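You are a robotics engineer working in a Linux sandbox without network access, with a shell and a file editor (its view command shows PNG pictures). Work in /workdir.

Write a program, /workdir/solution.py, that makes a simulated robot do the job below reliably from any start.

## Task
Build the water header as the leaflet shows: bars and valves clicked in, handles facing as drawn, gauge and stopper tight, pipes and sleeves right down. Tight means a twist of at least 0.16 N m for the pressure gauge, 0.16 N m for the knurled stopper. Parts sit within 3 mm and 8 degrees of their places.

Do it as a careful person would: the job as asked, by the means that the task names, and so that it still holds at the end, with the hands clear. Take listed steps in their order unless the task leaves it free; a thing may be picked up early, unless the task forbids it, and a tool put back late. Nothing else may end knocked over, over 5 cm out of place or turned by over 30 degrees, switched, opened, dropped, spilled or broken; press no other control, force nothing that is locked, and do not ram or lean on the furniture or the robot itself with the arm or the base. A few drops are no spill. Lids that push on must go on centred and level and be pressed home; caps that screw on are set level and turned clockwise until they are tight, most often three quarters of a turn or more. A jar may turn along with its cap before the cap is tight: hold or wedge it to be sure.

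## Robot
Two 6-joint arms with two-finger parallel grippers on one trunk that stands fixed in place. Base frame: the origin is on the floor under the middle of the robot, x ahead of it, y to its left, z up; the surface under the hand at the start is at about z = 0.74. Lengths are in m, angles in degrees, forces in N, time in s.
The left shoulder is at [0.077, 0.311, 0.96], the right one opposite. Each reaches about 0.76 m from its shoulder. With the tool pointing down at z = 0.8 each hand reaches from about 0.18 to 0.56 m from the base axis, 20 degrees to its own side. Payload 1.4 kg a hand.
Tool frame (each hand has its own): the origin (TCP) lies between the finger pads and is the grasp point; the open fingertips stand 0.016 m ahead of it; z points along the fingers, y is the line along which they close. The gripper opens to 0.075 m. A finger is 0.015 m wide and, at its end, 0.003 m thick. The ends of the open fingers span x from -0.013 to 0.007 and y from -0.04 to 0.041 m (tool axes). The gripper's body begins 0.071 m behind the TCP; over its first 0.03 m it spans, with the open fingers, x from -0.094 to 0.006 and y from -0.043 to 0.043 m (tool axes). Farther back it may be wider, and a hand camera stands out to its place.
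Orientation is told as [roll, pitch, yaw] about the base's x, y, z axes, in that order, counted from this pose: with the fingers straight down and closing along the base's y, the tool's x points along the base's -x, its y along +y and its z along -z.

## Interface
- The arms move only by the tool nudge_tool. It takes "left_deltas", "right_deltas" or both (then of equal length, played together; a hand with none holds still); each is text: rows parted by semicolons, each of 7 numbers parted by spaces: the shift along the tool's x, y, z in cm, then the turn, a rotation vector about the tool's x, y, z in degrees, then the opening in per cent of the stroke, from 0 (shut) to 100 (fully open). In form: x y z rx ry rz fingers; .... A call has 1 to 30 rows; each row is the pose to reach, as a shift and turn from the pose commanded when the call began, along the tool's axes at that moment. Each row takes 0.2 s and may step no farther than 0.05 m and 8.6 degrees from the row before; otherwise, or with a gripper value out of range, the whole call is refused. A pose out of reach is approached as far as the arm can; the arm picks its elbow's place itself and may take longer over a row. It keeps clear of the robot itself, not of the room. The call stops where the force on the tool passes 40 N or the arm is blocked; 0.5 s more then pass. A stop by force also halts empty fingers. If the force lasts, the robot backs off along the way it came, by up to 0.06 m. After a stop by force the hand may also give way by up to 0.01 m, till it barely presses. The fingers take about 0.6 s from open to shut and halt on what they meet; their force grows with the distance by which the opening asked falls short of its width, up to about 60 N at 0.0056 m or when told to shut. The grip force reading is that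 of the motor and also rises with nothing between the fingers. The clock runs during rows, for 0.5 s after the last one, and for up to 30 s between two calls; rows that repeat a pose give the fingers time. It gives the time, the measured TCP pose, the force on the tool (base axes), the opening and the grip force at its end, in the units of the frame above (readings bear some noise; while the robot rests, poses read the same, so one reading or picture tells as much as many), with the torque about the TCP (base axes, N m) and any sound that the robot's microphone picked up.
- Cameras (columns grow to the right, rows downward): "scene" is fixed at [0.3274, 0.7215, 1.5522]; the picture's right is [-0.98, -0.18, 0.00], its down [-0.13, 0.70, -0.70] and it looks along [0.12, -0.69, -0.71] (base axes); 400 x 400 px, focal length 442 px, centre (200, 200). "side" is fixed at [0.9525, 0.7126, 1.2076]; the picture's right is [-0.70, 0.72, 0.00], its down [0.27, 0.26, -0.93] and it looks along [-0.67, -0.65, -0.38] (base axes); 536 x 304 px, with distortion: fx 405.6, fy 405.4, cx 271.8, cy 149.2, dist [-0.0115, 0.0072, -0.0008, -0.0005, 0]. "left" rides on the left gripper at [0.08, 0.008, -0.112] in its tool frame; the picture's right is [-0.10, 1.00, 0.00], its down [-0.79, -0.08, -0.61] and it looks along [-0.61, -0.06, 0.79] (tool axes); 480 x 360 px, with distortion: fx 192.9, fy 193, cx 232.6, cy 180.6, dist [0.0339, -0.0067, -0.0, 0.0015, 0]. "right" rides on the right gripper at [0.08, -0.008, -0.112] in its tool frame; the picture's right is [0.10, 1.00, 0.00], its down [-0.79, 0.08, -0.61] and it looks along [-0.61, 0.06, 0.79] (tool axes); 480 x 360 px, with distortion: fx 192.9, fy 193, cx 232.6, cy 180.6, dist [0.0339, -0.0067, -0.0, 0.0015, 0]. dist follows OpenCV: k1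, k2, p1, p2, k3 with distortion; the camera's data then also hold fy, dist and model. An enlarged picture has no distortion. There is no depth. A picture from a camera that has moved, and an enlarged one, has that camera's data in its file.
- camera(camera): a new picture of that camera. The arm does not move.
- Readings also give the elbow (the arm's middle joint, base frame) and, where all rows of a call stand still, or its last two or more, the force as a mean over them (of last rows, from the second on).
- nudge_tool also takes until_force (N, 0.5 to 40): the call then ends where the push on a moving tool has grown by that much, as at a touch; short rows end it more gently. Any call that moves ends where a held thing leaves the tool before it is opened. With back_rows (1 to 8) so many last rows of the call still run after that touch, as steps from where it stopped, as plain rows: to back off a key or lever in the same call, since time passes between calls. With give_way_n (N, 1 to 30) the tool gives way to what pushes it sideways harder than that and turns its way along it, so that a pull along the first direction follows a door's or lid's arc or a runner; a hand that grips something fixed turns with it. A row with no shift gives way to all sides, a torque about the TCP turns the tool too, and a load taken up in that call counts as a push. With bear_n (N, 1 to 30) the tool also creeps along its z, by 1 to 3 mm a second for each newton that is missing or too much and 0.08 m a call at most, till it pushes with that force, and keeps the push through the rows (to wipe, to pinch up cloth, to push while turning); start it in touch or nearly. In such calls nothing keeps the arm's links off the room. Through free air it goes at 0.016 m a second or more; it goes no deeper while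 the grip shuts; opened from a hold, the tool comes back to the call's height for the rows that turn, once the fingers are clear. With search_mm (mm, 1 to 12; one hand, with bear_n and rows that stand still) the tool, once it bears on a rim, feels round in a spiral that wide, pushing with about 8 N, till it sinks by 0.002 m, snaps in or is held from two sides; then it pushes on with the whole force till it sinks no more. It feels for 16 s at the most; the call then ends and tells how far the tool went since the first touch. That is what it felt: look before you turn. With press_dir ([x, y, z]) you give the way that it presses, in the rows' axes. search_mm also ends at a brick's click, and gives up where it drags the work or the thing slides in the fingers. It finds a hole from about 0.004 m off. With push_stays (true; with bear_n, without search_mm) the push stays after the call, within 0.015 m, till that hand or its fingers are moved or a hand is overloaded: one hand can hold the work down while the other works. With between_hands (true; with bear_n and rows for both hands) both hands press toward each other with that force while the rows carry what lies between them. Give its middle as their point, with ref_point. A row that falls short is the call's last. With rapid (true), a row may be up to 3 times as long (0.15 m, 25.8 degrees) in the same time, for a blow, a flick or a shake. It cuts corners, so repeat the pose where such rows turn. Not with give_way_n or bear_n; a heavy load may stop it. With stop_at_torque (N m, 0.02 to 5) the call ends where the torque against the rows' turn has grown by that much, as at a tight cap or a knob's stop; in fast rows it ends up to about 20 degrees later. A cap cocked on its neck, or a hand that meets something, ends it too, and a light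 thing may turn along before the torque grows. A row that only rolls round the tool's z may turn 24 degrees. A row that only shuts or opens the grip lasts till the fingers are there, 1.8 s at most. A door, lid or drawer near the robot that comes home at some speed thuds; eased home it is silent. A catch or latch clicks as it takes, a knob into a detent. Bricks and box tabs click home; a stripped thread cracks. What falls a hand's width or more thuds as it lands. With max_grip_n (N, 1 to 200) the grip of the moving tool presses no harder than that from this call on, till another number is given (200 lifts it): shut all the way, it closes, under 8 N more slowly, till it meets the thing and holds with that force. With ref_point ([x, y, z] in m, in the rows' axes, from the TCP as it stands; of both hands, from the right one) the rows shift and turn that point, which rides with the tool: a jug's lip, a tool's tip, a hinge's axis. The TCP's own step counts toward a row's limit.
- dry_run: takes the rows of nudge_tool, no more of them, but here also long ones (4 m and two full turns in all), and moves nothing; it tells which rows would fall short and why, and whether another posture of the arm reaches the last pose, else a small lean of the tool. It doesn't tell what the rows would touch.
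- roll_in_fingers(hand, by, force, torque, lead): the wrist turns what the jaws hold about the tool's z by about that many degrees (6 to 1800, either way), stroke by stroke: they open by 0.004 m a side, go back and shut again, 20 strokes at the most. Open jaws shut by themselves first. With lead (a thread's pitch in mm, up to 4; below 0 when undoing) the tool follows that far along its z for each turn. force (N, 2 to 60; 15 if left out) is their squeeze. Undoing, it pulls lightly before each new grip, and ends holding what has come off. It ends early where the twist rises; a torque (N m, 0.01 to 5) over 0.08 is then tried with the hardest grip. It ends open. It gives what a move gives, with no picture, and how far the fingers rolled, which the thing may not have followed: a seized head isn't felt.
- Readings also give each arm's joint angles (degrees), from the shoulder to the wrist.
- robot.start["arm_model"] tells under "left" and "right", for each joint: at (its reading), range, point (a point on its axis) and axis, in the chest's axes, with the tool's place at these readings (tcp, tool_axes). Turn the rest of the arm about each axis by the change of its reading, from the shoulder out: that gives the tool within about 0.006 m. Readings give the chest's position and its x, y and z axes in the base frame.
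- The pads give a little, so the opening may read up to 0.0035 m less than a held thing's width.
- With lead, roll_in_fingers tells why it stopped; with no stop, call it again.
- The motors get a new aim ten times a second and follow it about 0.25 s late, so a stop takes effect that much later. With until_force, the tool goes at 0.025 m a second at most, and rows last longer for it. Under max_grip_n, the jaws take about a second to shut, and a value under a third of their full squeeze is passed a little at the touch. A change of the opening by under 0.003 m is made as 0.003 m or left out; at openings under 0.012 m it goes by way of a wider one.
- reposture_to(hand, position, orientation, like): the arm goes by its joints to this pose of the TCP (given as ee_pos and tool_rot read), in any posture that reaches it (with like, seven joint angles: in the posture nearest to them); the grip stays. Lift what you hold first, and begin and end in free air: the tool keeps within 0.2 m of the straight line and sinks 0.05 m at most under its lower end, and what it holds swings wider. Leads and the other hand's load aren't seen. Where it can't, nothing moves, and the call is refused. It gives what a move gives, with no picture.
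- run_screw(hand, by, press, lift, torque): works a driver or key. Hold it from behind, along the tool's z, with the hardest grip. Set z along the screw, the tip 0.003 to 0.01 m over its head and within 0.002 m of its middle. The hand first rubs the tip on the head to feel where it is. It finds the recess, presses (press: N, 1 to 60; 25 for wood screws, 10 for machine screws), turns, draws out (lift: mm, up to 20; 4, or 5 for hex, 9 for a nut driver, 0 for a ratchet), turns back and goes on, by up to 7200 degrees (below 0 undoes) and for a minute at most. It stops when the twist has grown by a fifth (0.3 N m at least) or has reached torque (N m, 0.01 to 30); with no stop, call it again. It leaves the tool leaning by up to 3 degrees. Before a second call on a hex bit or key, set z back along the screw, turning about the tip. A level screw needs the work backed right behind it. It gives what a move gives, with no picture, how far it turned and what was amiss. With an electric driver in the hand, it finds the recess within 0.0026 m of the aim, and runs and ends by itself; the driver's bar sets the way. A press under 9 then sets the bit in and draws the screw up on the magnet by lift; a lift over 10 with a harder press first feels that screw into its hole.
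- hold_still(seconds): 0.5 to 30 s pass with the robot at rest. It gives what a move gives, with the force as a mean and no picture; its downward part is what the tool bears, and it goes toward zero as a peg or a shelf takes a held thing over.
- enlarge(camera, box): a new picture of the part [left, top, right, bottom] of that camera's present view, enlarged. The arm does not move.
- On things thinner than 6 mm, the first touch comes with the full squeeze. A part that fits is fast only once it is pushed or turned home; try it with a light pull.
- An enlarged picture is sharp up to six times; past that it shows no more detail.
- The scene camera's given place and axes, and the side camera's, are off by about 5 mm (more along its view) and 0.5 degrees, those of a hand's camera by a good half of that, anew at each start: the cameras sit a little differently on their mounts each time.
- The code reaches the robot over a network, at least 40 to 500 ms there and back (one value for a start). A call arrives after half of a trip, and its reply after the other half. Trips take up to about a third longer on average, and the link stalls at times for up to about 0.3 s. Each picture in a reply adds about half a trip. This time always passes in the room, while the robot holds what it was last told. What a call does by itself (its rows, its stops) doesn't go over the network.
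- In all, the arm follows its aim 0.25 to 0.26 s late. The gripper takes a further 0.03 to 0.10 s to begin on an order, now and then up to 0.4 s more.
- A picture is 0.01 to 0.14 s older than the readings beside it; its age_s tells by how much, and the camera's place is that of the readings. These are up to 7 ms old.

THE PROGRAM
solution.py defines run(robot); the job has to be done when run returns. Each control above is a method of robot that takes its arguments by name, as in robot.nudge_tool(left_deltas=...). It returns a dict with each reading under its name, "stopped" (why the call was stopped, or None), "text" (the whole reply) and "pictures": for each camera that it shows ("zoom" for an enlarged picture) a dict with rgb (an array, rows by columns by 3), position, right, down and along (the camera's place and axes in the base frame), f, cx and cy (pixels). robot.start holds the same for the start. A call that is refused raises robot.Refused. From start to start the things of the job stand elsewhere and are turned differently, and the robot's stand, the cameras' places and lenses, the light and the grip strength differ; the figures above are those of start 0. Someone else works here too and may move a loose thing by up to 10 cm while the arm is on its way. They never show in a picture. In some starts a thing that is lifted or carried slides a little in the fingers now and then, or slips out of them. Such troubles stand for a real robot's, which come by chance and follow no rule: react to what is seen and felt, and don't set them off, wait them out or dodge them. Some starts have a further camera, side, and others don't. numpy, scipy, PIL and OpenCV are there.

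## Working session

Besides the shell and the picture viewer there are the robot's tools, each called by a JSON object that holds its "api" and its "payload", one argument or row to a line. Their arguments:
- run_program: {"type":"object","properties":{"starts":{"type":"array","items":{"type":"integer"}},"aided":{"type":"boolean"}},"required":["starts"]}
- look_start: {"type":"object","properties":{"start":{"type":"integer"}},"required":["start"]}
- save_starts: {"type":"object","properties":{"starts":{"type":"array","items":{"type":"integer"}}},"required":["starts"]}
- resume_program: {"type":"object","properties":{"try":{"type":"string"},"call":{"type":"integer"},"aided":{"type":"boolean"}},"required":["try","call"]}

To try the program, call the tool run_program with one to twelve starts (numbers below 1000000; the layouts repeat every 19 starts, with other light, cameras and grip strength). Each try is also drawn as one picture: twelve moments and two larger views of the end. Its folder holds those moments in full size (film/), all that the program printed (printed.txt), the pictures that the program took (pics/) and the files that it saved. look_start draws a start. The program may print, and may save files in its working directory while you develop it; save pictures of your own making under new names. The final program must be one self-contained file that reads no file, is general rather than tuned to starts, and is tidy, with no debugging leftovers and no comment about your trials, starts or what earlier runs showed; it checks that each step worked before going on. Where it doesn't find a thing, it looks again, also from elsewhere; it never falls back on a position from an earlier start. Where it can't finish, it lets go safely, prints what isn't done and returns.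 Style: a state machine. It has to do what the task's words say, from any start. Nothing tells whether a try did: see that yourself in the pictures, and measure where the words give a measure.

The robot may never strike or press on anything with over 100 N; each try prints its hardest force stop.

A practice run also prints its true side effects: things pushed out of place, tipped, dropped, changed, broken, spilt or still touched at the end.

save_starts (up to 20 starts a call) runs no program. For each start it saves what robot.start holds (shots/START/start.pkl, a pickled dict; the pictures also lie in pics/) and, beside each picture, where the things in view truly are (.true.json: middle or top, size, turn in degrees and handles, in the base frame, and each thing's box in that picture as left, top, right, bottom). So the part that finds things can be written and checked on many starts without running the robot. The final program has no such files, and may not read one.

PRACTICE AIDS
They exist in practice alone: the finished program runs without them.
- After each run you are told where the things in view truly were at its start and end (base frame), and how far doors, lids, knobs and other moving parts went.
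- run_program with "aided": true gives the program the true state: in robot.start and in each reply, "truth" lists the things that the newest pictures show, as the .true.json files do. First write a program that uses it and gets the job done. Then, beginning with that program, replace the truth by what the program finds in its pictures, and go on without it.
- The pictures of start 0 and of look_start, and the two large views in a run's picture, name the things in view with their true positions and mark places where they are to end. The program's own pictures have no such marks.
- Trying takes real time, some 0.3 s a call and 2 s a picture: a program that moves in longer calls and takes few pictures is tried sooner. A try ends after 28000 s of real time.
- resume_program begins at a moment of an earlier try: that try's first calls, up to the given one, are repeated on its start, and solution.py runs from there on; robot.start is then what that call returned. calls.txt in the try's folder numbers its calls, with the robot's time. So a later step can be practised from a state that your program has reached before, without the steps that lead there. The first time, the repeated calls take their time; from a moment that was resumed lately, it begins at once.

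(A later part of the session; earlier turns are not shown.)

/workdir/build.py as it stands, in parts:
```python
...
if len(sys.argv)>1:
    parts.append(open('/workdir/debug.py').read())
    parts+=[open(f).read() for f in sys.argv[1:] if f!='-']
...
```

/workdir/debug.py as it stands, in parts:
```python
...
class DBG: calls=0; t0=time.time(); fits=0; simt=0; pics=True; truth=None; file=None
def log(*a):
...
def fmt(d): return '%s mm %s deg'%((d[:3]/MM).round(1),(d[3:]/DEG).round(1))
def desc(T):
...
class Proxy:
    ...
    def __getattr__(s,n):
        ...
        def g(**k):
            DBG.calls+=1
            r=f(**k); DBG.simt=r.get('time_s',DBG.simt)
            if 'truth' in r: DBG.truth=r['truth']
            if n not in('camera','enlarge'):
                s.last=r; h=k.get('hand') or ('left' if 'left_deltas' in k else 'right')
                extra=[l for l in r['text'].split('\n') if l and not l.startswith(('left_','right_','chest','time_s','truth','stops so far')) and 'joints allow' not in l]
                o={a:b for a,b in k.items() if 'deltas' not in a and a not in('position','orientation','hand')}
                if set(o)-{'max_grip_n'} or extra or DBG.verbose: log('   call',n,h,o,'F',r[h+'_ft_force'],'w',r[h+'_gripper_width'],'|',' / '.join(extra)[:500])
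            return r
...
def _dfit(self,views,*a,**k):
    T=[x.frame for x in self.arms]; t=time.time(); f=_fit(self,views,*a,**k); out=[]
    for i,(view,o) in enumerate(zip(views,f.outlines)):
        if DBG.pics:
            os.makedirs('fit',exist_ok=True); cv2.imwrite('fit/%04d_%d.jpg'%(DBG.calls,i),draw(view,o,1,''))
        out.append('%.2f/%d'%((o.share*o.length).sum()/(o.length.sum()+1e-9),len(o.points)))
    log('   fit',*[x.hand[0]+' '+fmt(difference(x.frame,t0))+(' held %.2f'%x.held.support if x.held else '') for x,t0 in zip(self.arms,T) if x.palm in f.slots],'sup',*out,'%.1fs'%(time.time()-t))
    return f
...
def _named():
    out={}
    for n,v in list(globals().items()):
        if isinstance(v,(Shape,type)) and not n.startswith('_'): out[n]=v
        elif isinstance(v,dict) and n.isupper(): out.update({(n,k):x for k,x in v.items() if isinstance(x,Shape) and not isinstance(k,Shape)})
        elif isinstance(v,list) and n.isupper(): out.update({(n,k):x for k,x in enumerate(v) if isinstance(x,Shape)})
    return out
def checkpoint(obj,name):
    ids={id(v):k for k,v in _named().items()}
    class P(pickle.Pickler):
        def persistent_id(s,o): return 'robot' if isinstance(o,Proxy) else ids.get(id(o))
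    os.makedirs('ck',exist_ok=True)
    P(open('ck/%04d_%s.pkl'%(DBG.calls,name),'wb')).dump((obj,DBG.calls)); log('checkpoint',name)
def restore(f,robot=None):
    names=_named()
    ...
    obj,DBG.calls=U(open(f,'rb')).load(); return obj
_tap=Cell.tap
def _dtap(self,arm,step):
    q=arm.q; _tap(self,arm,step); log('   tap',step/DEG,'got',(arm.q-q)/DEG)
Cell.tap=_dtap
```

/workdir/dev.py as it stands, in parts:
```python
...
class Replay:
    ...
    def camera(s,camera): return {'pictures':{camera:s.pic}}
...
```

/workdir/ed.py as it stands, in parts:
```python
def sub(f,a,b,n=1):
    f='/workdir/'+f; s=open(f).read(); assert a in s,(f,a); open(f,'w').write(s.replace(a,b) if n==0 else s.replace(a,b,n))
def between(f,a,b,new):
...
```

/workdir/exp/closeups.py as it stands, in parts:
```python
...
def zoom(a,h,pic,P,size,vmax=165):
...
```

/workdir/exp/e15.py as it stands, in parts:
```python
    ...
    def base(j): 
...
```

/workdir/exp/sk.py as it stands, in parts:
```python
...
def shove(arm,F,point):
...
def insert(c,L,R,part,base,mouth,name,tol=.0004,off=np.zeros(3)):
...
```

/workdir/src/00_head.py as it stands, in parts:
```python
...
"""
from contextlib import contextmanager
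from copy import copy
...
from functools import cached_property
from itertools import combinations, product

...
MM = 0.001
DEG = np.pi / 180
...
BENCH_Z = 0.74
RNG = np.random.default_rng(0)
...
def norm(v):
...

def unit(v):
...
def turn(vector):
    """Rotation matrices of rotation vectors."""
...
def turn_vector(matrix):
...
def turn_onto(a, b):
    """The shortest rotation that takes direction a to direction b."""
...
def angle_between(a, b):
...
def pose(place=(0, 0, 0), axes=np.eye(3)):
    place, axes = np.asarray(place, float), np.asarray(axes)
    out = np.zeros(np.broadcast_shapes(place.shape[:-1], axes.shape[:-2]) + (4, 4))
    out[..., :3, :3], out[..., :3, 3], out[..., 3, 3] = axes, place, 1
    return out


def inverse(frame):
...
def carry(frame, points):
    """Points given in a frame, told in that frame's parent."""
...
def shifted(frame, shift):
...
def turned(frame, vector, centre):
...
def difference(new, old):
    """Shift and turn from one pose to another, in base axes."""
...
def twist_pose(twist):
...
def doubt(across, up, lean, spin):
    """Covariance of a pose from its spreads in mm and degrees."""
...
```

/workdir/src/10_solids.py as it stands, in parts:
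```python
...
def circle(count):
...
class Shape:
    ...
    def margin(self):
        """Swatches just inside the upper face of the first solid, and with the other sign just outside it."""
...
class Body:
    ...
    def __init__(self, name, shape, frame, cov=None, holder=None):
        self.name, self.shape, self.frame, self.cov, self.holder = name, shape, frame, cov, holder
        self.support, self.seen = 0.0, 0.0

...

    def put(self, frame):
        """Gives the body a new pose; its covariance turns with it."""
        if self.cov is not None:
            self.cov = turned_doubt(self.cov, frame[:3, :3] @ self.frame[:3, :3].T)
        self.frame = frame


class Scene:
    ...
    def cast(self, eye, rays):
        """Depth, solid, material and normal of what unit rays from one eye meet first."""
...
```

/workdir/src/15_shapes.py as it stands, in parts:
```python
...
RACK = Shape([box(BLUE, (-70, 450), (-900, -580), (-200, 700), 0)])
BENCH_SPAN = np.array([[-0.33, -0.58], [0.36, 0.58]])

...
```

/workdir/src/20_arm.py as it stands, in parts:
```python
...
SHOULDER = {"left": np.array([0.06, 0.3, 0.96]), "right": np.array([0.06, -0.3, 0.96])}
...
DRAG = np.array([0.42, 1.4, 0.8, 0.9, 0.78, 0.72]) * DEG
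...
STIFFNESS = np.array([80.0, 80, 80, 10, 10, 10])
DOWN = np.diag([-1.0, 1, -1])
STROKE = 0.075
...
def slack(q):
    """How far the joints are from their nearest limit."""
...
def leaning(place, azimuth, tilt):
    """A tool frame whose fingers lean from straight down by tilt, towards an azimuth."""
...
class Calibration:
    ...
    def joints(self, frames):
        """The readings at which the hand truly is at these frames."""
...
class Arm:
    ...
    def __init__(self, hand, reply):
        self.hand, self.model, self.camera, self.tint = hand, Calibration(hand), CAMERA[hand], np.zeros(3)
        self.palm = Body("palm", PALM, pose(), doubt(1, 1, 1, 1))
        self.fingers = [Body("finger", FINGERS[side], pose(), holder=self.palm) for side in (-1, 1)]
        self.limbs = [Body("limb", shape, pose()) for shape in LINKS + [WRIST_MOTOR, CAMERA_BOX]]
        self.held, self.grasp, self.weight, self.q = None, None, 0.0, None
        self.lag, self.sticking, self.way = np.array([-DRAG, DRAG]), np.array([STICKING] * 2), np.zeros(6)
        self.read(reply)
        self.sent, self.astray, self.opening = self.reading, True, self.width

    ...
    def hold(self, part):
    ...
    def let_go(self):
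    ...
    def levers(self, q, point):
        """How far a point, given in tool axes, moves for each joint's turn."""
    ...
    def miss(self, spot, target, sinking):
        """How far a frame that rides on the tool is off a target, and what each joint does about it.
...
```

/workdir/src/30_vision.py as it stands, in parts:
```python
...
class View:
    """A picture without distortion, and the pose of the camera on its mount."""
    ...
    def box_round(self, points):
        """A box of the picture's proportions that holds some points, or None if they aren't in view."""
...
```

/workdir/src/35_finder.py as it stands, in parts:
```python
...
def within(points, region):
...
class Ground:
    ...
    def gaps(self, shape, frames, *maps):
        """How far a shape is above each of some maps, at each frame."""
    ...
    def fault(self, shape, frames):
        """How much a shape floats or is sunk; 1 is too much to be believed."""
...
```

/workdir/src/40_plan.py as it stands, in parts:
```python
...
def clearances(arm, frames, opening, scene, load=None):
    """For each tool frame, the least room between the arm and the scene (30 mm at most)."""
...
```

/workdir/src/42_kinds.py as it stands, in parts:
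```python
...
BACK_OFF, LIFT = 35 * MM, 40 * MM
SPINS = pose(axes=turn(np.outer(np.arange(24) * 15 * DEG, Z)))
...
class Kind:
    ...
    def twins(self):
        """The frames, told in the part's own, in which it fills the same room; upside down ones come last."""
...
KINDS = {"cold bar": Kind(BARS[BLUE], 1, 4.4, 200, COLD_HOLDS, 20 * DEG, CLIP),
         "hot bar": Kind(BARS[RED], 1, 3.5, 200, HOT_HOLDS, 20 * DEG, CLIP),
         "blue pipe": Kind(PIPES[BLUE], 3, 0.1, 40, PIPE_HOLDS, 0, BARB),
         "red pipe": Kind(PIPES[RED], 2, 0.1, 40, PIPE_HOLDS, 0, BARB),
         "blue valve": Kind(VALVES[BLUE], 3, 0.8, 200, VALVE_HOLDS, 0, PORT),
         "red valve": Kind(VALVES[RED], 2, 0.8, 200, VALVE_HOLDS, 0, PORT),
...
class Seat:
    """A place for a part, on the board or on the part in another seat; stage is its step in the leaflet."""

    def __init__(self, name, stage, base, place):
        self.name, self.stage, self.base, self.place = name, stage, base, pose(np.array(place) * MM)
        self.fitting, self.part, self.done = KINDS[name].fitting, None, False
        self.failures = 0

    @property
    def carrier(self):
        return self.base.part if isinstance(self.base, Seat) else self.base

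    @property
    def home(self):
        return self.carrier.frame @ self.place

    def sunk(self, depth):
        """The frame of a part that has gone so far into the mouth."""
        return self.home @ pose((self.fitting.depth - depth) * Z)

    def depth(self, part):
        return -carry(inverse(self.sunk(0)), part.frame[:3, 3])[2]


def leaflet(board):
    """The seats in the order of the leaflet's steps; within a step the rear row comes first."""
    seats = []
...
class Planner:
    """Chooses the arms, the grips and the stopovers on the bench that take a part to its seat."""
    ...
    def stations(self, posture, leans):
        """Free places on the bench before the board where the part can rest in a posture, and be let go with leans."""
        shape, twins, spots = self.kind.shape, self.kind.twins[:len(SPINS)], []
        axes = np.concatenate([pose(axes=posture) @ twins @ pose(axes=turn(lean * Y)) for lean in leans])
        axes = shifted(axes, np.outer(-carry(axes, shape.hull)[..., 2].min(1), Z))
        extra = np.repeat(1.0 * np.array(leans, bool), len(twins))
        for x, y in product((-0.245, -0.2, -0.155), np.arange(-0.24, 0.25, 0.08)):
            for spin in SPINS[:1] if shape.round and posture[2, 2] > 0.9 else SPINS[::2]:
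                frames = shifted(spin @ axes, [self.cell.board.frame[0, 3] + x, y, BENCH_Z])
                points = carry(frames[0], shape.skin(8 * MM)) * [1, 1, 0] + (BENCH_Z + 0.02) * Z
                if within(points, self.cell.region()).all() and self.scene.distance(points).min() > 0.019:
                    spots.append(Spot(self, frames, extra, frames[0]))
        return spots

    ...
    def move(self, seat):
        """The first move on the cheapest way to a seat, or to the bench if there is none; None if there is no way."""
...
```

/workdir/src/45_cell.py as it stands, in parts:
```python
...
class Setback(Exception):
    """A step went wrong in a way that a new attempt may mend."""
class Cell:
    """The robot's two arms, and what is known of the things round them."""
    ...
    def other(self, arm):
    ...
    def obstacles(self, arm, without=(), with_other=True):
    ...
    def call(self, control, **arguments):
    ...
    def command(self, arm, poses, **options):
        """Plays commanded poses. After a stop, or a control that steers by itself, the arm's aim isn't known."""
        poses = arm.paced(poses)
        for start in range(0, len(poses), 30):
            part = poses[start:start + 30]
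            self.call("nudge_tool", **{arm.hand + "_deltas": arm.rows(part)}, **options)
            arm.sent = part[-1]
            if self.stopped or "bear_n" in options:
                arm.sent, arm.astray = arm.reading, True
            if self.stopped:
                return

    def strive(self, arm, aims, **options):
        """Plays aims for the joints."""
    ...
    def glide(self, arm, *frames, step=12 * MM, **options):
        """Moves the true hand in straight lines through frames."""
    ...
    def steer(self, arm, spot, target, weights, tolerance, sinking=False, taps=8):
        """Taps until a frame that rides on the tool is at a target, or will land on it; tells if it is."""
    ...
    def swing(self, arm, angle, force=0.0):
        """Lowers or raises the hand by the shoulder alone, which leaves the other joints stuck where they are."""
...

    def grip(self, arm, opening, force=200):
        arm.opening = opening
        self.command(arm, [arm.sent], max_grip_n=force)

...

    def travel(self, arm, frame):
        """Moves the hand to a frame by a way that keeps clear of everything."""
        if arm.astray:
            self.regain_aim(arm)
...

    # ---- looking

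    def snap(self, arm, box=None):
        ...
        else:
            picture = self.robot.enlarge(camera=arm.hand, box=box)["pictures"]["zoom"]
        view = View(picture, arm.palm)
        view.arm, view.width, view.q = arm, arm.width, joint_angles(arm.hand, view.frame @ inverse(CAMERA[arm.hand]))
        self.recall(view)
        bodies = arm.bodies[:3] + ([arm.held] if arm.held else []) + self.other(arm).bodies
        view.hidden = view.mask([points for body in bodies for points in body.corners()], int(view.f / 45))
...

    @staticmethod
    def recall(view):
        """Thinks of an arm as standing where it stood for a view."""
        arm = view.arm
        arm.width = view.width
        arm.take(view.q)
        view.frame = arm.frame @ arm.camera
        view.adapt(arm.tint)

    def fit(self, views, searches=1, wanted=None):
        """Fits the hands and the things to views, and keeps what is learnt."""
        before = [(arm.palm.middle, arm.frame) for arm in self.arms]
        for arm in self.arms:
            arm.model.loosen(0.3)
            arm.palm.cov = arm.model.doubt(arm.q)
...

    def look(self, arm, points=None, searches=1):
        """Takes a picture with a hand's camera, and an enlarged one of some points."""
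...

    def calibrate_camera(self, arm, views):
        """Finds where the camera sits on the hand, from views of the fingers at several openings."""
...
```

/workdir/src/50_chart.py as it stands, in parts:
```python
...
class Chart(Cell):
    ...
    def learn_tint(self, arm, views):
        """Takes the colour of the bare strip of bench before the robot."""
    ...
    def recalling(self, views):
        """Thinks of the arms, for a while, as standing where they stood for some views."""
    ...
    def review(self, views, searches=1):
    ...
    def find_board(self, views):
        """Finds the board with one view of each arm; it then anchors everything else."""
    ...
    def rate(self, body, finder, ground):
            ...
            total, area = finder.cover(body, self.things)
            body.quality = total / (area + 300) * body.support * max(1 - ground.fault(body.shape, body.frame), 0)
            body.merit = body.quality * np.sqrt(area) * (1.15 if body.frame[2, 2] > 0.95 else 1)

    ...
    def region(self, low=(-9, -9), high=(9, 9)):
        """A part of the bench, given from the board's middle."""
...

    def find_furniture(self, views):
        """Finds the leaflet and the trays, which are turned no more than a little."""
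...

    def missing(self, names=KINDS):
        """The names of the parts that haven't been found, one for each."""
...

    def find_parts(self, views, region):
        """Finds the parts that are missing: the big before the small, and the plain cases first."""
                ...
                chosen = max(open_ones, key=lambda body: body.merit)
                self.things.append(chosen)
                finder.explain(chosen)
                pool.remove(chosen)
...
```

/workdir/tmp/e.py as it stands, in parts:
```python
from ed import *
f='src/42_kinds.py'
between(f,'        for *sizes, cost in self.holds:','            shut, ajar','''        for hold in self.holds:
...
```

```bash
cd /workdir && python - <<'E'
import sys; sys.path.insert(0,'/workdir')
from ed import *
f='src/45_cell.py'
sub(f,'''            if self.stopped or "bear_n" in options:
                arm.sent, arm.astray = arm.reading, True
            if self.stopped:
                return
''','''            if self.stopped or "out of reach" in self.text:
                arm.sent, arm.astray = arm.reading, True
                self.stopped = self.stopped or "out of reach"
                return
''')
sub(f,'''After a stop, or a control that steers by itself, the arm's aim isn't known.''','''After a stop the arm's aim isn't known.''')
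between(f,'    def grip(self','    def travel(self','''    def shove(self, arm, frame, force):
        """Aims the joints so far beyond a frame of the hand that its load is pushed down with a force for a moment.

        A little force aside is added where the soft wrist would else be bent too far.
        """
        q = arm.model.joints(frame)
        bends = arm.levers(q, inverse(arm.grasp)[:3, 3]) * force / STIFFNESS[:, None]
        forces = np.vstack([share * circle(24) - Z for share in np.arange(0, 0.45, 0.05)])
        strains = forces @ bends.T
        strain = strains[(np.maximum(abs(strains[:, 3:]).max(1), 7 * DEG) + DEG * norm(forces[:, :2])).argmin()]
        rest = q + arm.lag.mean(0)
        peak = rest + strain + DRAG * np.clip(strain / (2 * DEG), -1, 1)
        self.strive(arm, np.array([(rest + peak) / 2, peak, peak, peak, rest]))

    def relax(self, arm):
        self.strive(arm, np.array([arm.rest()] * 2))

    def grip(self, arm, opening, force=200):
        arm.opening = opening
        self.command(arm, [arm.sent], max_grip_n=force)

    def regain_aim(self, arm):
        """Gives the arm an absolute aim where it stands."""
        aim = arm.reading
        angles = Rotation.from_matrix(aim[:3, :3] @ DOWN).as_euler("xyz", degrees=True)
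        with suppress(self.robot.Refused):
            self.call("reposture_to", hand=arm.hand, position=aim[:3, 3].tolist(), orientation=angles.tolist())
            arm.sent, arm.astray = aim, False

''')
sub(f,'''    # ---- looking
''','''    def park(self, arm):
        side = np.sign(SHOULDER[arm.hand][1])
        frame = leaning(np.array([0.27, side * 0.44, 1.0]), side * 25 * DEG, 0.0)
        if norm(difference(frame, arm.frame)[:3]) > 0.04:
            self.travel(arm, frame)

    # ---- looking

    def viewpoint(self, arm, point, eyes=(), span=(0.17, 0.36), through=()):
        """A frame of the hand whose camera sees a point from another side than some eyes, through nothing but some bodies."""
        count, scene = 4000, self.obstacles(arm)
        frames = leaning(0 * Z, RNG.uniform(-np.pi, np.pi, count), RNG.uniform(0, 88, count) * DEG)
        frames = frames @ pose(axes=turn(np.outer(RNG.normal(size=count) * 35 * DEG, Z)))
        rays = unit(np.c_[RNG.uniform(-0.35, -0.15, count), RNG.uniform(-0.3, 0.3, count), np.ones(count)])
        rays, ranges = (frames[:, :3, :3] @ rays[..., None])[..., 0], RNG.uniform(*span, count)
        frames = shifted(frames, point - rays * ranges[:, None] - carry(frames, arm.camera[:3, 3]))
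        q = arm.model.joints(frames)
        costs = ranges / 0.15 + 0.3 * abs(q[:, 4:]).sum(1)
        for eye in eyes:
            costs += 3 / len(eyes) * (1 - abs(np.cross(rays, unit((point - eye) * [1, 1, 0]))[:, 2]))
        order = np.argsort(costs)
        order = order[slack(q[order]) > 8 * DEG][:200]
        screens = self.obstacles(arm, through)
        for i in order[clearances(arm, frames[order], STROKE, scene) > 0.025]:
            eye = point - rays[i] * ranges[i]
            depths = screens.cast(eye, unit(point + 6 * MM * np.vstack([np.eye(3), -np.eye(3)]) - eye))[0]
            if (depths > ranges[i] - 0.02).sum() > 4:
                return frames[i]
        return None
''')
sub(f,'''        view = View(picture, arm.palm)
''','''        view = View(picture, arm.palm)
        if box is None:
            arm.lens = view
''')
between(f,'    def look(self','    def calibrate_camera','''    def zoom(self, arm, points):
        """An enlarged picture of some points, or a plain one if they aren't in view."""
        lens = copy(arm.lens)
        lens.frame = arm.frame @ arm.camera
        return self.snap(arm, lens.box_round(points))

    def look(self, arm, searches=1):
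        view = self.snap(arm)
        self.fit([view], searches)
        return view

''')
sub('src/00_head.py','import contextmanager','import contextmanager, suppress')
sub('src/20_arm.py','        self.held, self.grasp, self.weight, self.q = None, None, 0.0, None\n','        self.held, self.grasp, self.weight, self.q, self.lens = None, None, 0.0, None, None\n')
sub('src/20_arm.py','''    @property
    def bodies(self):''','''    @property
    def eye(self):
        return carry(self.frame, self.camera[:3, 3])

    @property
    def bodies(self):''')
sub('src/10_solids.py','self.support, self.seen = 0.0, 0.0','self.support = self.seen = self.quality = self.merit = 0.0')
sub('src/10_solids.py','''    def put(self, frame):''','''    def surround(self, margin):
        """Points that enclose the body with a margin."""
        return carry(self.frame, np.array(list(product(*zip(self.shape.low - margin, self.shape.high + margin)))))

    def loosen(self, *spreads):
        self.cov = self.cov + doubt(*spreads)

    def put(self, frame):''')
f='src/50_chart.py'
sub(f,'''            body.quality = total / (area + 300) * body.support * max(1 - ground.fault(body.shape, body.frame), 0)
''','''            fault = ground.fault(body.shape, body.frame) if ground else 0
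            body.quality = total / (area + 300) * body.support * max(1 - fault, 0)
''')
sub(f,'''                self.things.append(chosen)
''','''                self.settle(chosen, ground)
                self.things.append(chosen)
''')
sub(f,'''    def find_parts(self''','''    @staticmethod
    def settle(body, ground):
        """Stands a nearly upright part right up, and lifts a small one out of the ground."""
        shape = body.shape
        if shape.reversible and body.frame[2, 2] < 0:
            body.frame = body.frame @ KINDS[body.name].twins[-1]
        if body.frame[2, 2] > np.cos((14 if shape.reversible else 6) * DEG) and shape.size < 0.05:
            body.frame = turned(body.frame, turn_vector(turn_onto(body.frame[:3, 2], Z)), body.middle)
            body.cov = doubt(1, 0.7, 0.5, 2)
        gap = ground.gaps(shape, body.frame[None], ground.low)[0][0]
        if -5 * MM < gap < (3 * MM if shape.reversible else 0):
            body.frame = shifted(body.frame, -gap * Z)

    def find_parts(self''')
f='src/42_kinds.py'
sub(f,'''        for x, y in product((-0.245, -0.2, -0.155), np.arange(-0.24, 0.25, 0.08)):
''','''        for place in self.cell.front_places():
''')
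sub(f,'shifted(spin @ axes, [self.cell.board.frame[0, 3] + x, y, BENCH_Z])','shifted(spin @ axes, place)')
sub('src/50_chart.py','''    def find_furniture(self''','''    def front_places(self):
        """Points on the strip of bench before the board."""
        return np.array(list(product(self.board.frame[0, 3] - [0.245, 0.2, 0.155], np.arange(-0.24, 0.25, 0.08), [BENCH_Z])))

    def find_furniture(self''')
E
cat > src/60_skills.py <<'E'


# ---------------------------------------------------------------- handling parts

class Astray(Setback):
    """A part isn't where it was thought to be."""


class Hands(Chart):
    """Takes parts, sets them down, and fits them into their seats."""

    HOVER = 11 * MM

    def track(self, arms, part, points, spreads):
        """Finds a part anew in enlarged pictures; it is sought farther afield if it doesn't show well."""
        views = [self.zoom(arm, points) for arm in arms]
        for scale, searches in ((1, 1), (3, 2)):
            part.loosen(*np.multiply(spreads, scale))
            self.fit(views, searches)
            if part.support > 0.5:
                break
        if part.support < 0.3:
            raise Astray("the %s doesn't show where it should" % part.name)
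        return views

    def check_hold(self, arm):
        if arm.width < self.move.width - 6 * MM or "left the" in self.text:
            arm.let_go()
            raise Astray("the %s has slipped from the hand" % self.move.part.name)

    def approach(self, move):
        """Brings the open fingers round a part."""
        arm, part = move.arm, move.part
        part.put(move.start)
        self.grip(arm, move.opening)
        self.travel(arm, part.frame @ move.grip @ pose(-BACK_OFF * Z))
        for body in self.things:
            if body.name == "tray":
                body.loosen(2, 0.01, 0.01, 0.7)
        lean = 0.7 if part.frame[2, 2] > 0.99 else 2
        part.loosen(3, 0.7, lean, 3)
        self.look(arm, 2)
        self.track([arm], part, part.surround(12 * MM), (1, 0.3, lean / 2, 1))
        if norm(difference(part.frame, move.start)[:3]) > 15 * MM:
            raise Astray("the %s has moved" % part.name)
        self.glide(arm, part.frame @ move.grip, step=8 * MM, free=False)
        self.track([arm], part, part.surround(12 * MM), (0.5, 0.2, 0.3, 0.5))
        self.steer(arm, pose(), part.frame @ move.grip, np.array([0.7, 0.7, 1, 0.01, 0.01, 0.01]), 1.2 * MM, taps=4)

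    def clasp(self, move, squeeze):
        """Shuts the fingers on a part, which centres it between the pads."""
        arm, part = move.arm, move.part
        self.grip(arm, 0, squeeze)
        self.command(arm, [arm.sent])
        if abs(arm.width + 1.5 * MM - move.width) > 3.5 * MM:
            self.grip(arm, move.opening)
            self.glide(arm, arm.frame @ pose(-BACK_OFF * Z))
            raise Astray("the fingers didn't close on the %s as they should" % part.name)
        offset = difference(inverse(part.frame @ move.grip) @ arm.frame, pose())
        part.put(arm.frame @ inverse(move.grip @ twist_pose(offset * [1, 0, 1, 0, 1, 0])))
        arm.hold(part)
        part.cov = doubt(0.7, 0.7, 1, 1)

    def lift(self, move):
        arm, part = move.arm, move.part
        arm.weight = KINDS[part.name].weight
        self.glide(arm, shifted(arm.frame, 14 * MM * Z), shifted(arm.frame, LIFT * Z), step=8 * MM)
        self.check_hold(arm)
        self.track([arm], part, part.surround(12 * MM), (1, 1, 1.5, 1.5))

    def release(self, move):
        arm = move.arm
        arm.weight = 0
        self.relax(arm)
        self.grip(arm, move.opening)
        arm.let_go()
        self.glide(arm, arm.frame @ pose(-BACK_OFF * Z))

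    def carry_to(self, move, frame):
        """Brings a held part to a frame, and sees how it lies in the fingers there."""
        arm, part = move.arm, move.part
        self.travel(arm, frame @ arm.grasp)
        self.check_hold(arm)
        part.loosen(1, 1, 1.5, 1.5)
        self.look(arm)
        self.track([arm], part, part.surround(12 * MM), (0.7, 0.7, 1, 1))

    def lower(self, move, frame):
        """Lowers a held part onto the bench at a frame, and leaves it there."""
        arm = move.arm
        self.glide(arm, shifted(frame, 8 * MM * Z) @ arm.grasp)
        arm.weight = 0
        self.glide(arm, shifted(frame, -5 * MM * Z) @ arm.grasp, step=4 * MM, free=False)
        self.release(move)

    def set_down(self, move):
        part = move.part
        self.carry_to(move, shifted(move.end, LIFT * Z))
        self.lower(move, move.end)
        part.put(shifted(move.stand, (part.frame - move.end)[:3, 3] * [1, 1, 0]))
        part.cov = doubt(4, 0.3, 0.5 if move.stand[2, 2] > 0.9 else 3, 4)
        self.look(move.arm, 2)
        self.track([move.arm], part, part.surround(20 * MM), (1, 0.1, 0.2, 1))

    # ---- seats

    def target(self, seat, part, depth):
        """Where a part should be when it is so far in; a round one may keep its turn about its own axis."""
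        frame = seat.sunk(depth)
        if part.shape.round:
            frame[:3, :3] = turn_onto(part.frame[:3, 2], frame[:3, 2]) @ part.frame[:3, :3]
        return frame

    @staticmethod
    def scope(seat, part):
        """The points that a picture should hold while a part goes into its seat."""
        if part.shape.size > 0.05:
            return part.surround(10 * MM)
        return np.vstack([carry(seat.sunk(0), 0.025 * np.vstack([np.eye(3), -np.eye(3)])), part.middle])

    def post_watcher(self, arm, seat, part):
        """Has the other hand's camera look at a seat from the side."""
        watcher = self.other(arm)
        frame = self.viewpoint(watcher, seat.sunk(0)[:3, 3], [arm.eye], through=(part, seat.carrier))
        if frame is None:
            raise Setback("the %s hand can't see the seat" % watcher.hand)
        self.travel(watcher, frame)
        self.look(watcher, 2)

    def watch(self, seat, part, spreads=(0.3, 0.3, 0.3, 0.2)):
        seat.carrier.cov is None or seat.carrier.loosen(0.1, 0.02, 0.1, 0.02)
        return self.track(self.arms, part, self.scope(seat, part), spreads)

    def line_up(self, arm, seat):
        """Steers a held part until lowering the shoulder will take it into the mouth of its seat."""
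        part, fitting = arm.held, seat.fitting
        weights = np.r_[1, 1, 1, fitting.levers]
        self.glide(arm, self.target(seat, part, -self.HOVER) @ arm.grasp, step=6 * MM)
        self.watch(seat, part, (0.7, 0.7, 1, 0.5))
        for _ in range(6):
            if seat.depth(part) > -3 * MM:
                self.swing(arm, -0.6 * DEG)
            elif self.steer(arm, inverse(arm.grasp), self.target(seat, part, 0), weights, fitting.play, True, 0):
                return
            else:
                self.steer(arm, inverse(arm.grasp), self.target(seat, part, 0), weights, 0.9 * fitting.play, True, 4)
            self.watch(seat, part)

    def enter(self, move, seat):
        """Takes a held part into the mouth of its seat."""
        arm, part = move.arm, move.part
        spin = SPINS[norm(difference(seat.home @ SPINS, move.end)[:, 3:]).argmin()]
        seat.carrier.cov is None or seat.carrier.loosen(0.7, 0.3, 0.7, 0.2)
        self.carry_to(move, seat.sunk(-0.03) @ spin)
        self.post_watcher(arm, seat, part)
        self.watch(seat, part, (1, 1, 1, 1))
        for _ in range(6):
            self.line_up(arm, seat)
            self.swing(arm, arm.miss(inverse(arm.grasp), self.target(seat, part, 8 * MM), True)[2])
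            self.watch(seat, part, (0.5, 1, 1, 0.5))
            if seat.fitting.pushes and seat.depth(part) < 4 * MM and seat.aside(part) < seat.fitting.play + MM:
                self.push(arm, seat, 8 * MM, seat.fitting.pushes[0])
            if seat.depth(part) > 3 * MM and seat.aside(part) < 2.5 * MM:
                return
            self.glide(arm, shifted(arm.frame, (max(seat.depth(part), 0) + 0.025) * Z), step=7 * MM)
            self.check_hold(arm)
        raise Setback("the %s doesn't go into its seat" % part.name)

    def push(self, arm, seat, depth, force):
        """Pushes a held part toward a depth in its seat; tells if it was heard to click."""
        part = arm.held
        arm.weight = 0
        self.shove(arm, shifted(arm.frame, (seat.depth(part) - depth) * seat.home[:3, 2]), force)
        clicked = "snap" in self.text or "click" in self.text
        self.watch(seat, part, (0.7, 2, 1, 0.5))
        return clicked

    def press_home(self, move, seat):
        """Pushes harder and harder until a part clicks in, or is home and goes no farther."""
        for force in seat.fitting.pushes:
            clicked = self.push(move.arm, seat, seat.fitting.depth, force)
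            if clicked and seat.depth(move.part) > seat.fitting.depth - 2 * MM:
                return
E
cat > src/70_job.py <<'E'
# ---------------------------------------------------------------- the job

State = Enum("State", "CALIBRATE SURVEY CHOOSE INSPECT PICK SET_DOWN ENTER FASTEN CHECK RECOVER REVIEW DONE")

# Poses of the left hand (x, y, z, azimuth, tilt) from which its camera sees all of its side; the right hand mirrors them.
SURVEY = np.array([(0.40, 0.10, 1.00, -15, 10), (0.27, 0.13, 1.00, -25, 2), (0.52, 0.12, 0.98, -20, 25),
                   (0.42, 0.30, 1.00, 0, 10), (0.40, 0.42, 0.97, -60, 25), (0.27, 0.36, 1.00, 0, 2),
                   (0.42, 0.17, 0.97, 50, 25), (0.43, 0.44, 1.00, 8, 10), (0.54, 0.36, 0.98, 5, 25)])


class Job(Hands):
    """The state machine: each state is a method that gives the next state."""

    def __init__(self, robot):
        super().__init__(robot)
        self.state, self.seats, self.seat, self.move, self.suspect = State.CALIBRATE, [], None, None, None
        self.views, self.shunned, self.surveys, self.setback = [], [], 0, None

    def step(self):
        try:
            self.state = getattr(self, "on_" + self.state.name.lower())()
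        except Setback as setback:
            print("setback:", setback)
            self.setback, self.state = setback, State.RECOVER

    @property
    def loose(self):
        seated = [seat.part for seat in self.seats]
        return [body for body in self.things if body.name in KINDS and body not in seated]

    def visit(self, arm, stop):
        """Takes a picture from a pose of the survey, if the hand can get there."""
        x, y, z, azimuth, tilt = stop
        side = np.sign(SHOULDER[arm.hand][1])
        frame = leaning(np.array([x, side * y, z]), side * azimuth * DEG, tilt * DEG)
        if slack(arm.model.joints(frame)) < DEG or clearances(arm, frame[None], arm.opening, self.obstacles(arm))[0] < 0.02:
            return []
        self.travel(arm, frame)
        return [self.snap(arm)]

    def on_calibrate(self):
        """Finds where the cameras sit on the hands, the colour of the light, and the board."""
        firsts = []
        for arm in self.arms:
            views = self.visit(arm, SURVEY[5]) + self.visit(arm, SURVEY[1]) + self.visit(arm, SURVEY[0])
            fingers = []
            for opening in (0.035, STROKE):
                self.grip(arm, opening)
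                fingers.append(self.snap(arm, [130, 100, 340, 258]))
            self.calibrate_camera(arm, fingers)
            self.learn_tint(arm, views)
            firsts.append(views[-1])
            self.park(arm)
        with self.recalling(firsts):
            self.find_board(firsts)
        self.seats = leaflet(self.board)
        return State.SURVEY

    def on_survey(self):
        """Charts all loose things anew."""
        stops = SURVEY + bool(self.surveys) * RNG.uniform(-1, 1, SURVEY.shape) * [0.03, 0.04, 0.02, 15, 2]
        self.surveys, tours = self.surveys + 1, []
        for arm in self.arms:
            self.grip(arm, STROKE)
            tours.append([view for stop in stops for view in self.visit(arm, stop)])
            self.park(arm)
        views = [view for pair in zip_longest(*tours) for view in pair if view]
        loose = self.loose
        self.things = [body for body in self.things if body not in loose and body.name not in ("tray", "leaflet")]
        self.review(views[:14], 2)
        self.find_furniture(views)
        self.review(views, 2)
        self.find_parts(views + self.views, self.region())
        return State.CHOOSE

    def on_choose(self):
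        """Chooses the next seat in the leaflet's order, a part for it, and the part's first move."""
        waiting = [seat for seat in self.seats if not seat.done and seat.ready and seat.failures < 8]
        if not waiting:
            return State.REVIEW
        waiting = [seat for seat in waiting if seat.stage == waiting[0].stage]
        for part in self.loose:
            if part.shape.size < 0.05 and within(carry(inverse(self.board.frame), part.middle), BOARD_SPAN):
                self.seat, self.move = None, Planner(self, part, self.shunned).move(None)
                if self.move:
                    return State.PICK
        for self.seat in waiting:
            parts = [part for part in self.loose if part.name == self.seat.name]
            moves = []
            for part in sorted(parts, key=lambda part: (part.frame[2, 2] < 0.9, -part.quality)):
                moves += filter(None, [Planner(self, part, self.shunned).move(self.seat)])
                if moves and moves[-1].cost < 5:
                    break
            if moves:
                self.move = min(moves, key=lambda move: move.cost)
                return State.PICK
        waiting[0].failures += 2
        return State.SURVEY

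    def on_pick(self):
        self.park(self.other(self.move.arm))
        self.approach(self.move)
        self.views = []
        self.clasp(self.move, KINDS[self.move.part.name].squeeze)
        self.lift(self.move)
        return State.ENTER if self.move.stand is None else State.SET_DOWN

    def on_set_down(self):
        self.set_down(self.move)
        return State.CHOOSE

    def on_enter(self):
        self.enter(self.move, self.seat)
        self.seat.part = self.move.part
        return State.FASTEN

    def on_fasten(self):
        if self.seat.fitting.pushes:
            self.press_home(self.move, self.seat)
        self.release(self.move)
        return State.CHECK

    def on_check(self):
        seat = self.seat
        self.watch(seat, seat.part, (1, 1, 1, 1))
        seat.done = True
        self.park(self.other(self.move.arm))
        return State.CHOOSE

    def on_recover(self):
        return State.DONE

    def on_review(self):
        return State.DONE


def run(robot):
    job = Job(robot)
    while job.state is not State.DONE:
        job.step()
E
python - <<'E'
import sys; sys.path.insert(0,'/workdir')
from ed import *
sub('src/00_head.py','combinations, product','combinations, product, zip_longest')
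sub('src/15_shapes.py','BENCH_SPAN =','BOARD_SPAN = np.array([[-0.095, -0.14], [0.095, 0.14]])\nBENCH_SPAN =')
sub('src/42_kinds.py','''    @property
    def home(self):''','''    @property
    def ready(self):
        return not isinstance(self.base, Seat) or self.base.done

    @property
    def home(self):''')
sub('src/42_kinds.py','''part.frame[:3, 3])[2]
''','''part.frame[:3, 3])[2]

    def aside(self, part):
        return norm(carry(inverse(self.home), part.frame[:3, 3])[:2])
''')
between('debug.py','_tap=Cell.tap',None,'''_tap=Cell.tap
def _dtap(self,arm,step):
    q=arm.q; _tap(self,arm,step)
    if DBG.taps: log('     tap',step/DEG,'got',(arm.q-q)/DEG)
Cell.tap=_dtap
DBG.taps=False; DBG.fitlog=False; DBG.stop=None; DBG.resume=None; DBG.hook=None
def where(b): return '%s(%s t%.0f)'%(b.name,' '.join('%.0f'%x for x in b.middle/MM),angle_between(b.frame[:3,2],Z)/DEG)
def rel(seat,part):
    d=difference(inverse(seat.sunk(0))@Hands.target(None,seat,part,0)@inverse(Hands.target(None,seat,part,0))@part.frame,inverse(seat.sunk(0))@Hands.target(None,seat,part,0))
    return 'xy %.1f %.1f depth %.1f rot %.1f %.1f %.1f'%(d[0]/MM,d[1]/MM,-d[2]/MM,*d[3:]/DEG)
def wrap_(cls,name,after):
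    f=getattr(cls,name)
    def g(self,*a,**k):
        r=f(self,*a,**k); after(self,r,*a,**k); return r
    setattr(cls,name,g)
_track=Hands.track
def _dtrack(self,arms,part,points,spreads):
    F=part.frame; G=part.holder is not None and [a for a in self.arms if a.held][0].grasp
    try: return _track(self,arms,part,points,spreads)
    finally:
        a=[a for a in self.arms if a.held is part]
        if len(arms)==1 or not getattr(self,'seat',None): log('  track',part.name,'sup %.2f seen %.0f'%(part.support,part.seen/MM),('in hand '+fmt(difference(inverse(a[0].grasp),inverse(self.move.grip)))) if a else fmt(difference(part.frame,F)))
        else:
            land=''
            if a and self.seat.depth(part)<-.002: e=a[0].miss(inverse(a[0].grasp),self.target(self.seat,part,0),True)[0]; land='land %.2f %.2f'%(-e[0]/MM,-e[1]/MM)
            log('  watch sup %.2f/%.2f'%(part.support,self.seat.carrier.support),rel(self.seat,part),land)
Hands.track=_dtrack
wrap_(Hands,'clasp',lambda s,r,m,q:log('  clasp width %.1f want %.1f'%(m.arm.width/MM,m.width/MM)))
wrap_(Hands,'approach',lambda s,r,m:log('  approach off',fmt(difference(m.arm.frame,m.part.frame@m.grip)),'part moved',fmt(difference(m.part.frame,m.start))))
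wrap_(Cell,'shove',lambda s,r,a,f,F:log('  shove',F,'stop',s.stopped))
wrap_(Cell,'swing',lambda s,r,a,x:log('  swing %.1f'%(x/DEG),'F',a.force))
wrap_(Chart,'find_parts',lambda s,r,*a:log('  parts',' '.join(where(b)+'%.0f'%(100*b.quality) for b in s.loose),'MISSING',s.missing()))
_step=Job.step
def _dstep(self):
    s=self.state
    if s.name in('SURVEY','CHOOSE','ENTER','FASTEN','CHECK','RECOVER','INSPECT','REVIEW','SET_DOWN'): checkpoint(self,s.name)
    if s.name=='PICK':
        m=self.move; log('PICK',where(m.part),m.arm.hand,'cost %.1f w%.0f'%(m.cost,m.width/MM),desc(m.start@m.grip),'->',desc(m.end@m.grip),'seat' if m.stand is None else 'bench')
    elif s.name=='RECOVER': log('RECOVER ***',self.setback)
    else: log(s.name)
    _step(self)
Job.step=_dstep
def run(robot):
    robot=Proxy(robot)
    job=restore(DBG.resume,robot) if DBG.resume else Job(robot)
    try:
        if DBG.hook and DBG.hook(job): return
        while job.state is not State.DONE and not (DBG.stop and DBG.stop(job)): job.step()
        checkpoint(job,'END')
    except Exception: log(traceback.format_exc()); raise
    finally: log('END done',[s.name for s in job.seats if s.done].__len__(),'of 19')
''')
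sub('debug.py',"    log('   fit',","    if DBG.fitlog: log('   fit',")
sub('debug.py',".dump((obj,DBG.calls)); log('checkpoint',name)",".dump((obj,DBG.calls))")
sub('debug.py',"""    class P(pickle.Pickler):
""","""    class P(pickle.Pickler):
        def reducer_override(s,o):
            if isinstance(o,View): return View.__new__,(View,),{k:v for k,v in o.__dict__.items() if k not in('rgb','blurred','hidden') or (o in obj.views and k!='blurred')}|{'blurred':{}}
            return NotImplemented
""")
sub('debug.py',"if isinstance(v,(Shape,type))","if isinstance(v,(Shape,type,Fitting))")
sub('debug.py',"    return out\ndef checkpoint","    out.update({('State',s.name):s for s in State})\n    return out\ndef checkpoint")
sub('debug.py',"if set(o)-{'max_grip_n'} or extra or DBG.verbose","if set(o)-{'max_grip_n'} or (extra and n!='reposture_to') or DBG.verbose")
E
cat > exp/r1.py <<'E'
DBG.stop=lambda j: j.state is State.FASTEN and j.seat.stage==2
E
python build.py exp/r1.py; cat > L <<'E'
#!/bin/bash
# L run [from-line] : shows logs
for f in /workdir/runs/$1*/log.txt; do echo "== $f"; cut -c1-${W:-200} $f | tail -n +${2:-1}; done
E
```

```text
2501 lines
```

{"api": "run_program", "payload": {
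  "starts": [2],
  "aided": true
}}

```text
start 2: the program ran to its end; ended at 329 s after 291 calls; force stops 0; side effects: mf plug is still touched; picture: runs/037_start2/film.png
truly, at the start (base frame, m): blue pipe stub middle [0.605, 0.375, 0.796], turned -108.0 degrees; copper sleeve middle [0.439, -0.449, 0.764], turned -89.0 degrees; blue pipe stub middle [0.589, 0.327, 0.796], turned -108.0 degrees; copper sleeve middle [0.438, -0.399, 0.764], turned -89.0 degrees; blue pipe stub middle [0.574, 0.28, 0.796], turned -108.0 degrees; copper sleeve middle [0.437, -0.349, 0.764], turned -89.0 degrees; red pipe stub middle [0.558, 0.232, 0.796], turned -108.0 degrees; copper sleeve middle [0.435, -0.299, 0.764], turned -89.0 degrees; red pipe stub middle [0.543, 0.184, 0.796], turned -108.0 degrees; copper sleeve middle [0.434, -0.249, 0.764], turned -89.0 degrees; cold water bar middle [0.33, 0.308, 0.763], turned -58.0 degrees; blue handled valve middle [0.542, -0.174, 0.774], turned -162.0 degrees; blue handled valve middle [0.504, -0.297, 0.778], turned -89.0 degrees; blue handled valve middle [0.506, -0.347, 0.778], turned -89.0 degrees; hot water bar middle [0.503, 0.304, 0.777], turned -108.0 degrees; red handled valve middle [0.507, -0.397, 0.778], turned -89.0 degrees
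truly, at the end (base frame, m): blue pipe stub middle [0.605, 0.375, 0.796], turned -108.0 degrees; copper sleeve middle [0.439, -0.449, 0.764], turned -89.0 degrees; blue pipe stub middle [0.589, 0.327, 0.796], turned -108.0 degrees; copper sleeve middle [0.438, -0.399, 0.764], turned -89.0 degrees; blue pipe stub middle [0.574, 0.28, 0.796], turned -108.0 degrees; copper sleeve middle [0.437, -0.349, 0.764], turned -89.0 degrees; red pipe stub middle [0.558, 0.232, 0.796], turned -108.0 degrees; copper sleeve middle [0.435, -0.299, 0.764], turned -89.0 degrees; red pipe stub middle [0.543, 0.184, 0.796], turned -108.0 degrees; copper sleeve middle [0.434, -0.249, 0.764], turned -89.0 degrees; cold water bar middle [0.46, -0.002, 0.783], turned -90.0 degrees; blue handled valve middle [0.542, -0.174, 0.774], turned -162.0 degrees; blue handled valve middle [0.504, -0.297, 0.778], turned -89.0 degrees; blue handled valve middle [0.506, -0.347, 0.778], turned -89.0 degrees; hot water bar middle [0.552, -0.002, 0.803], turned -90.0 degrees; red handled valve middle [0.507, -0.397, 0.778], turned -89.0 degrees
setback: the stopper doesn't go into its seat
```

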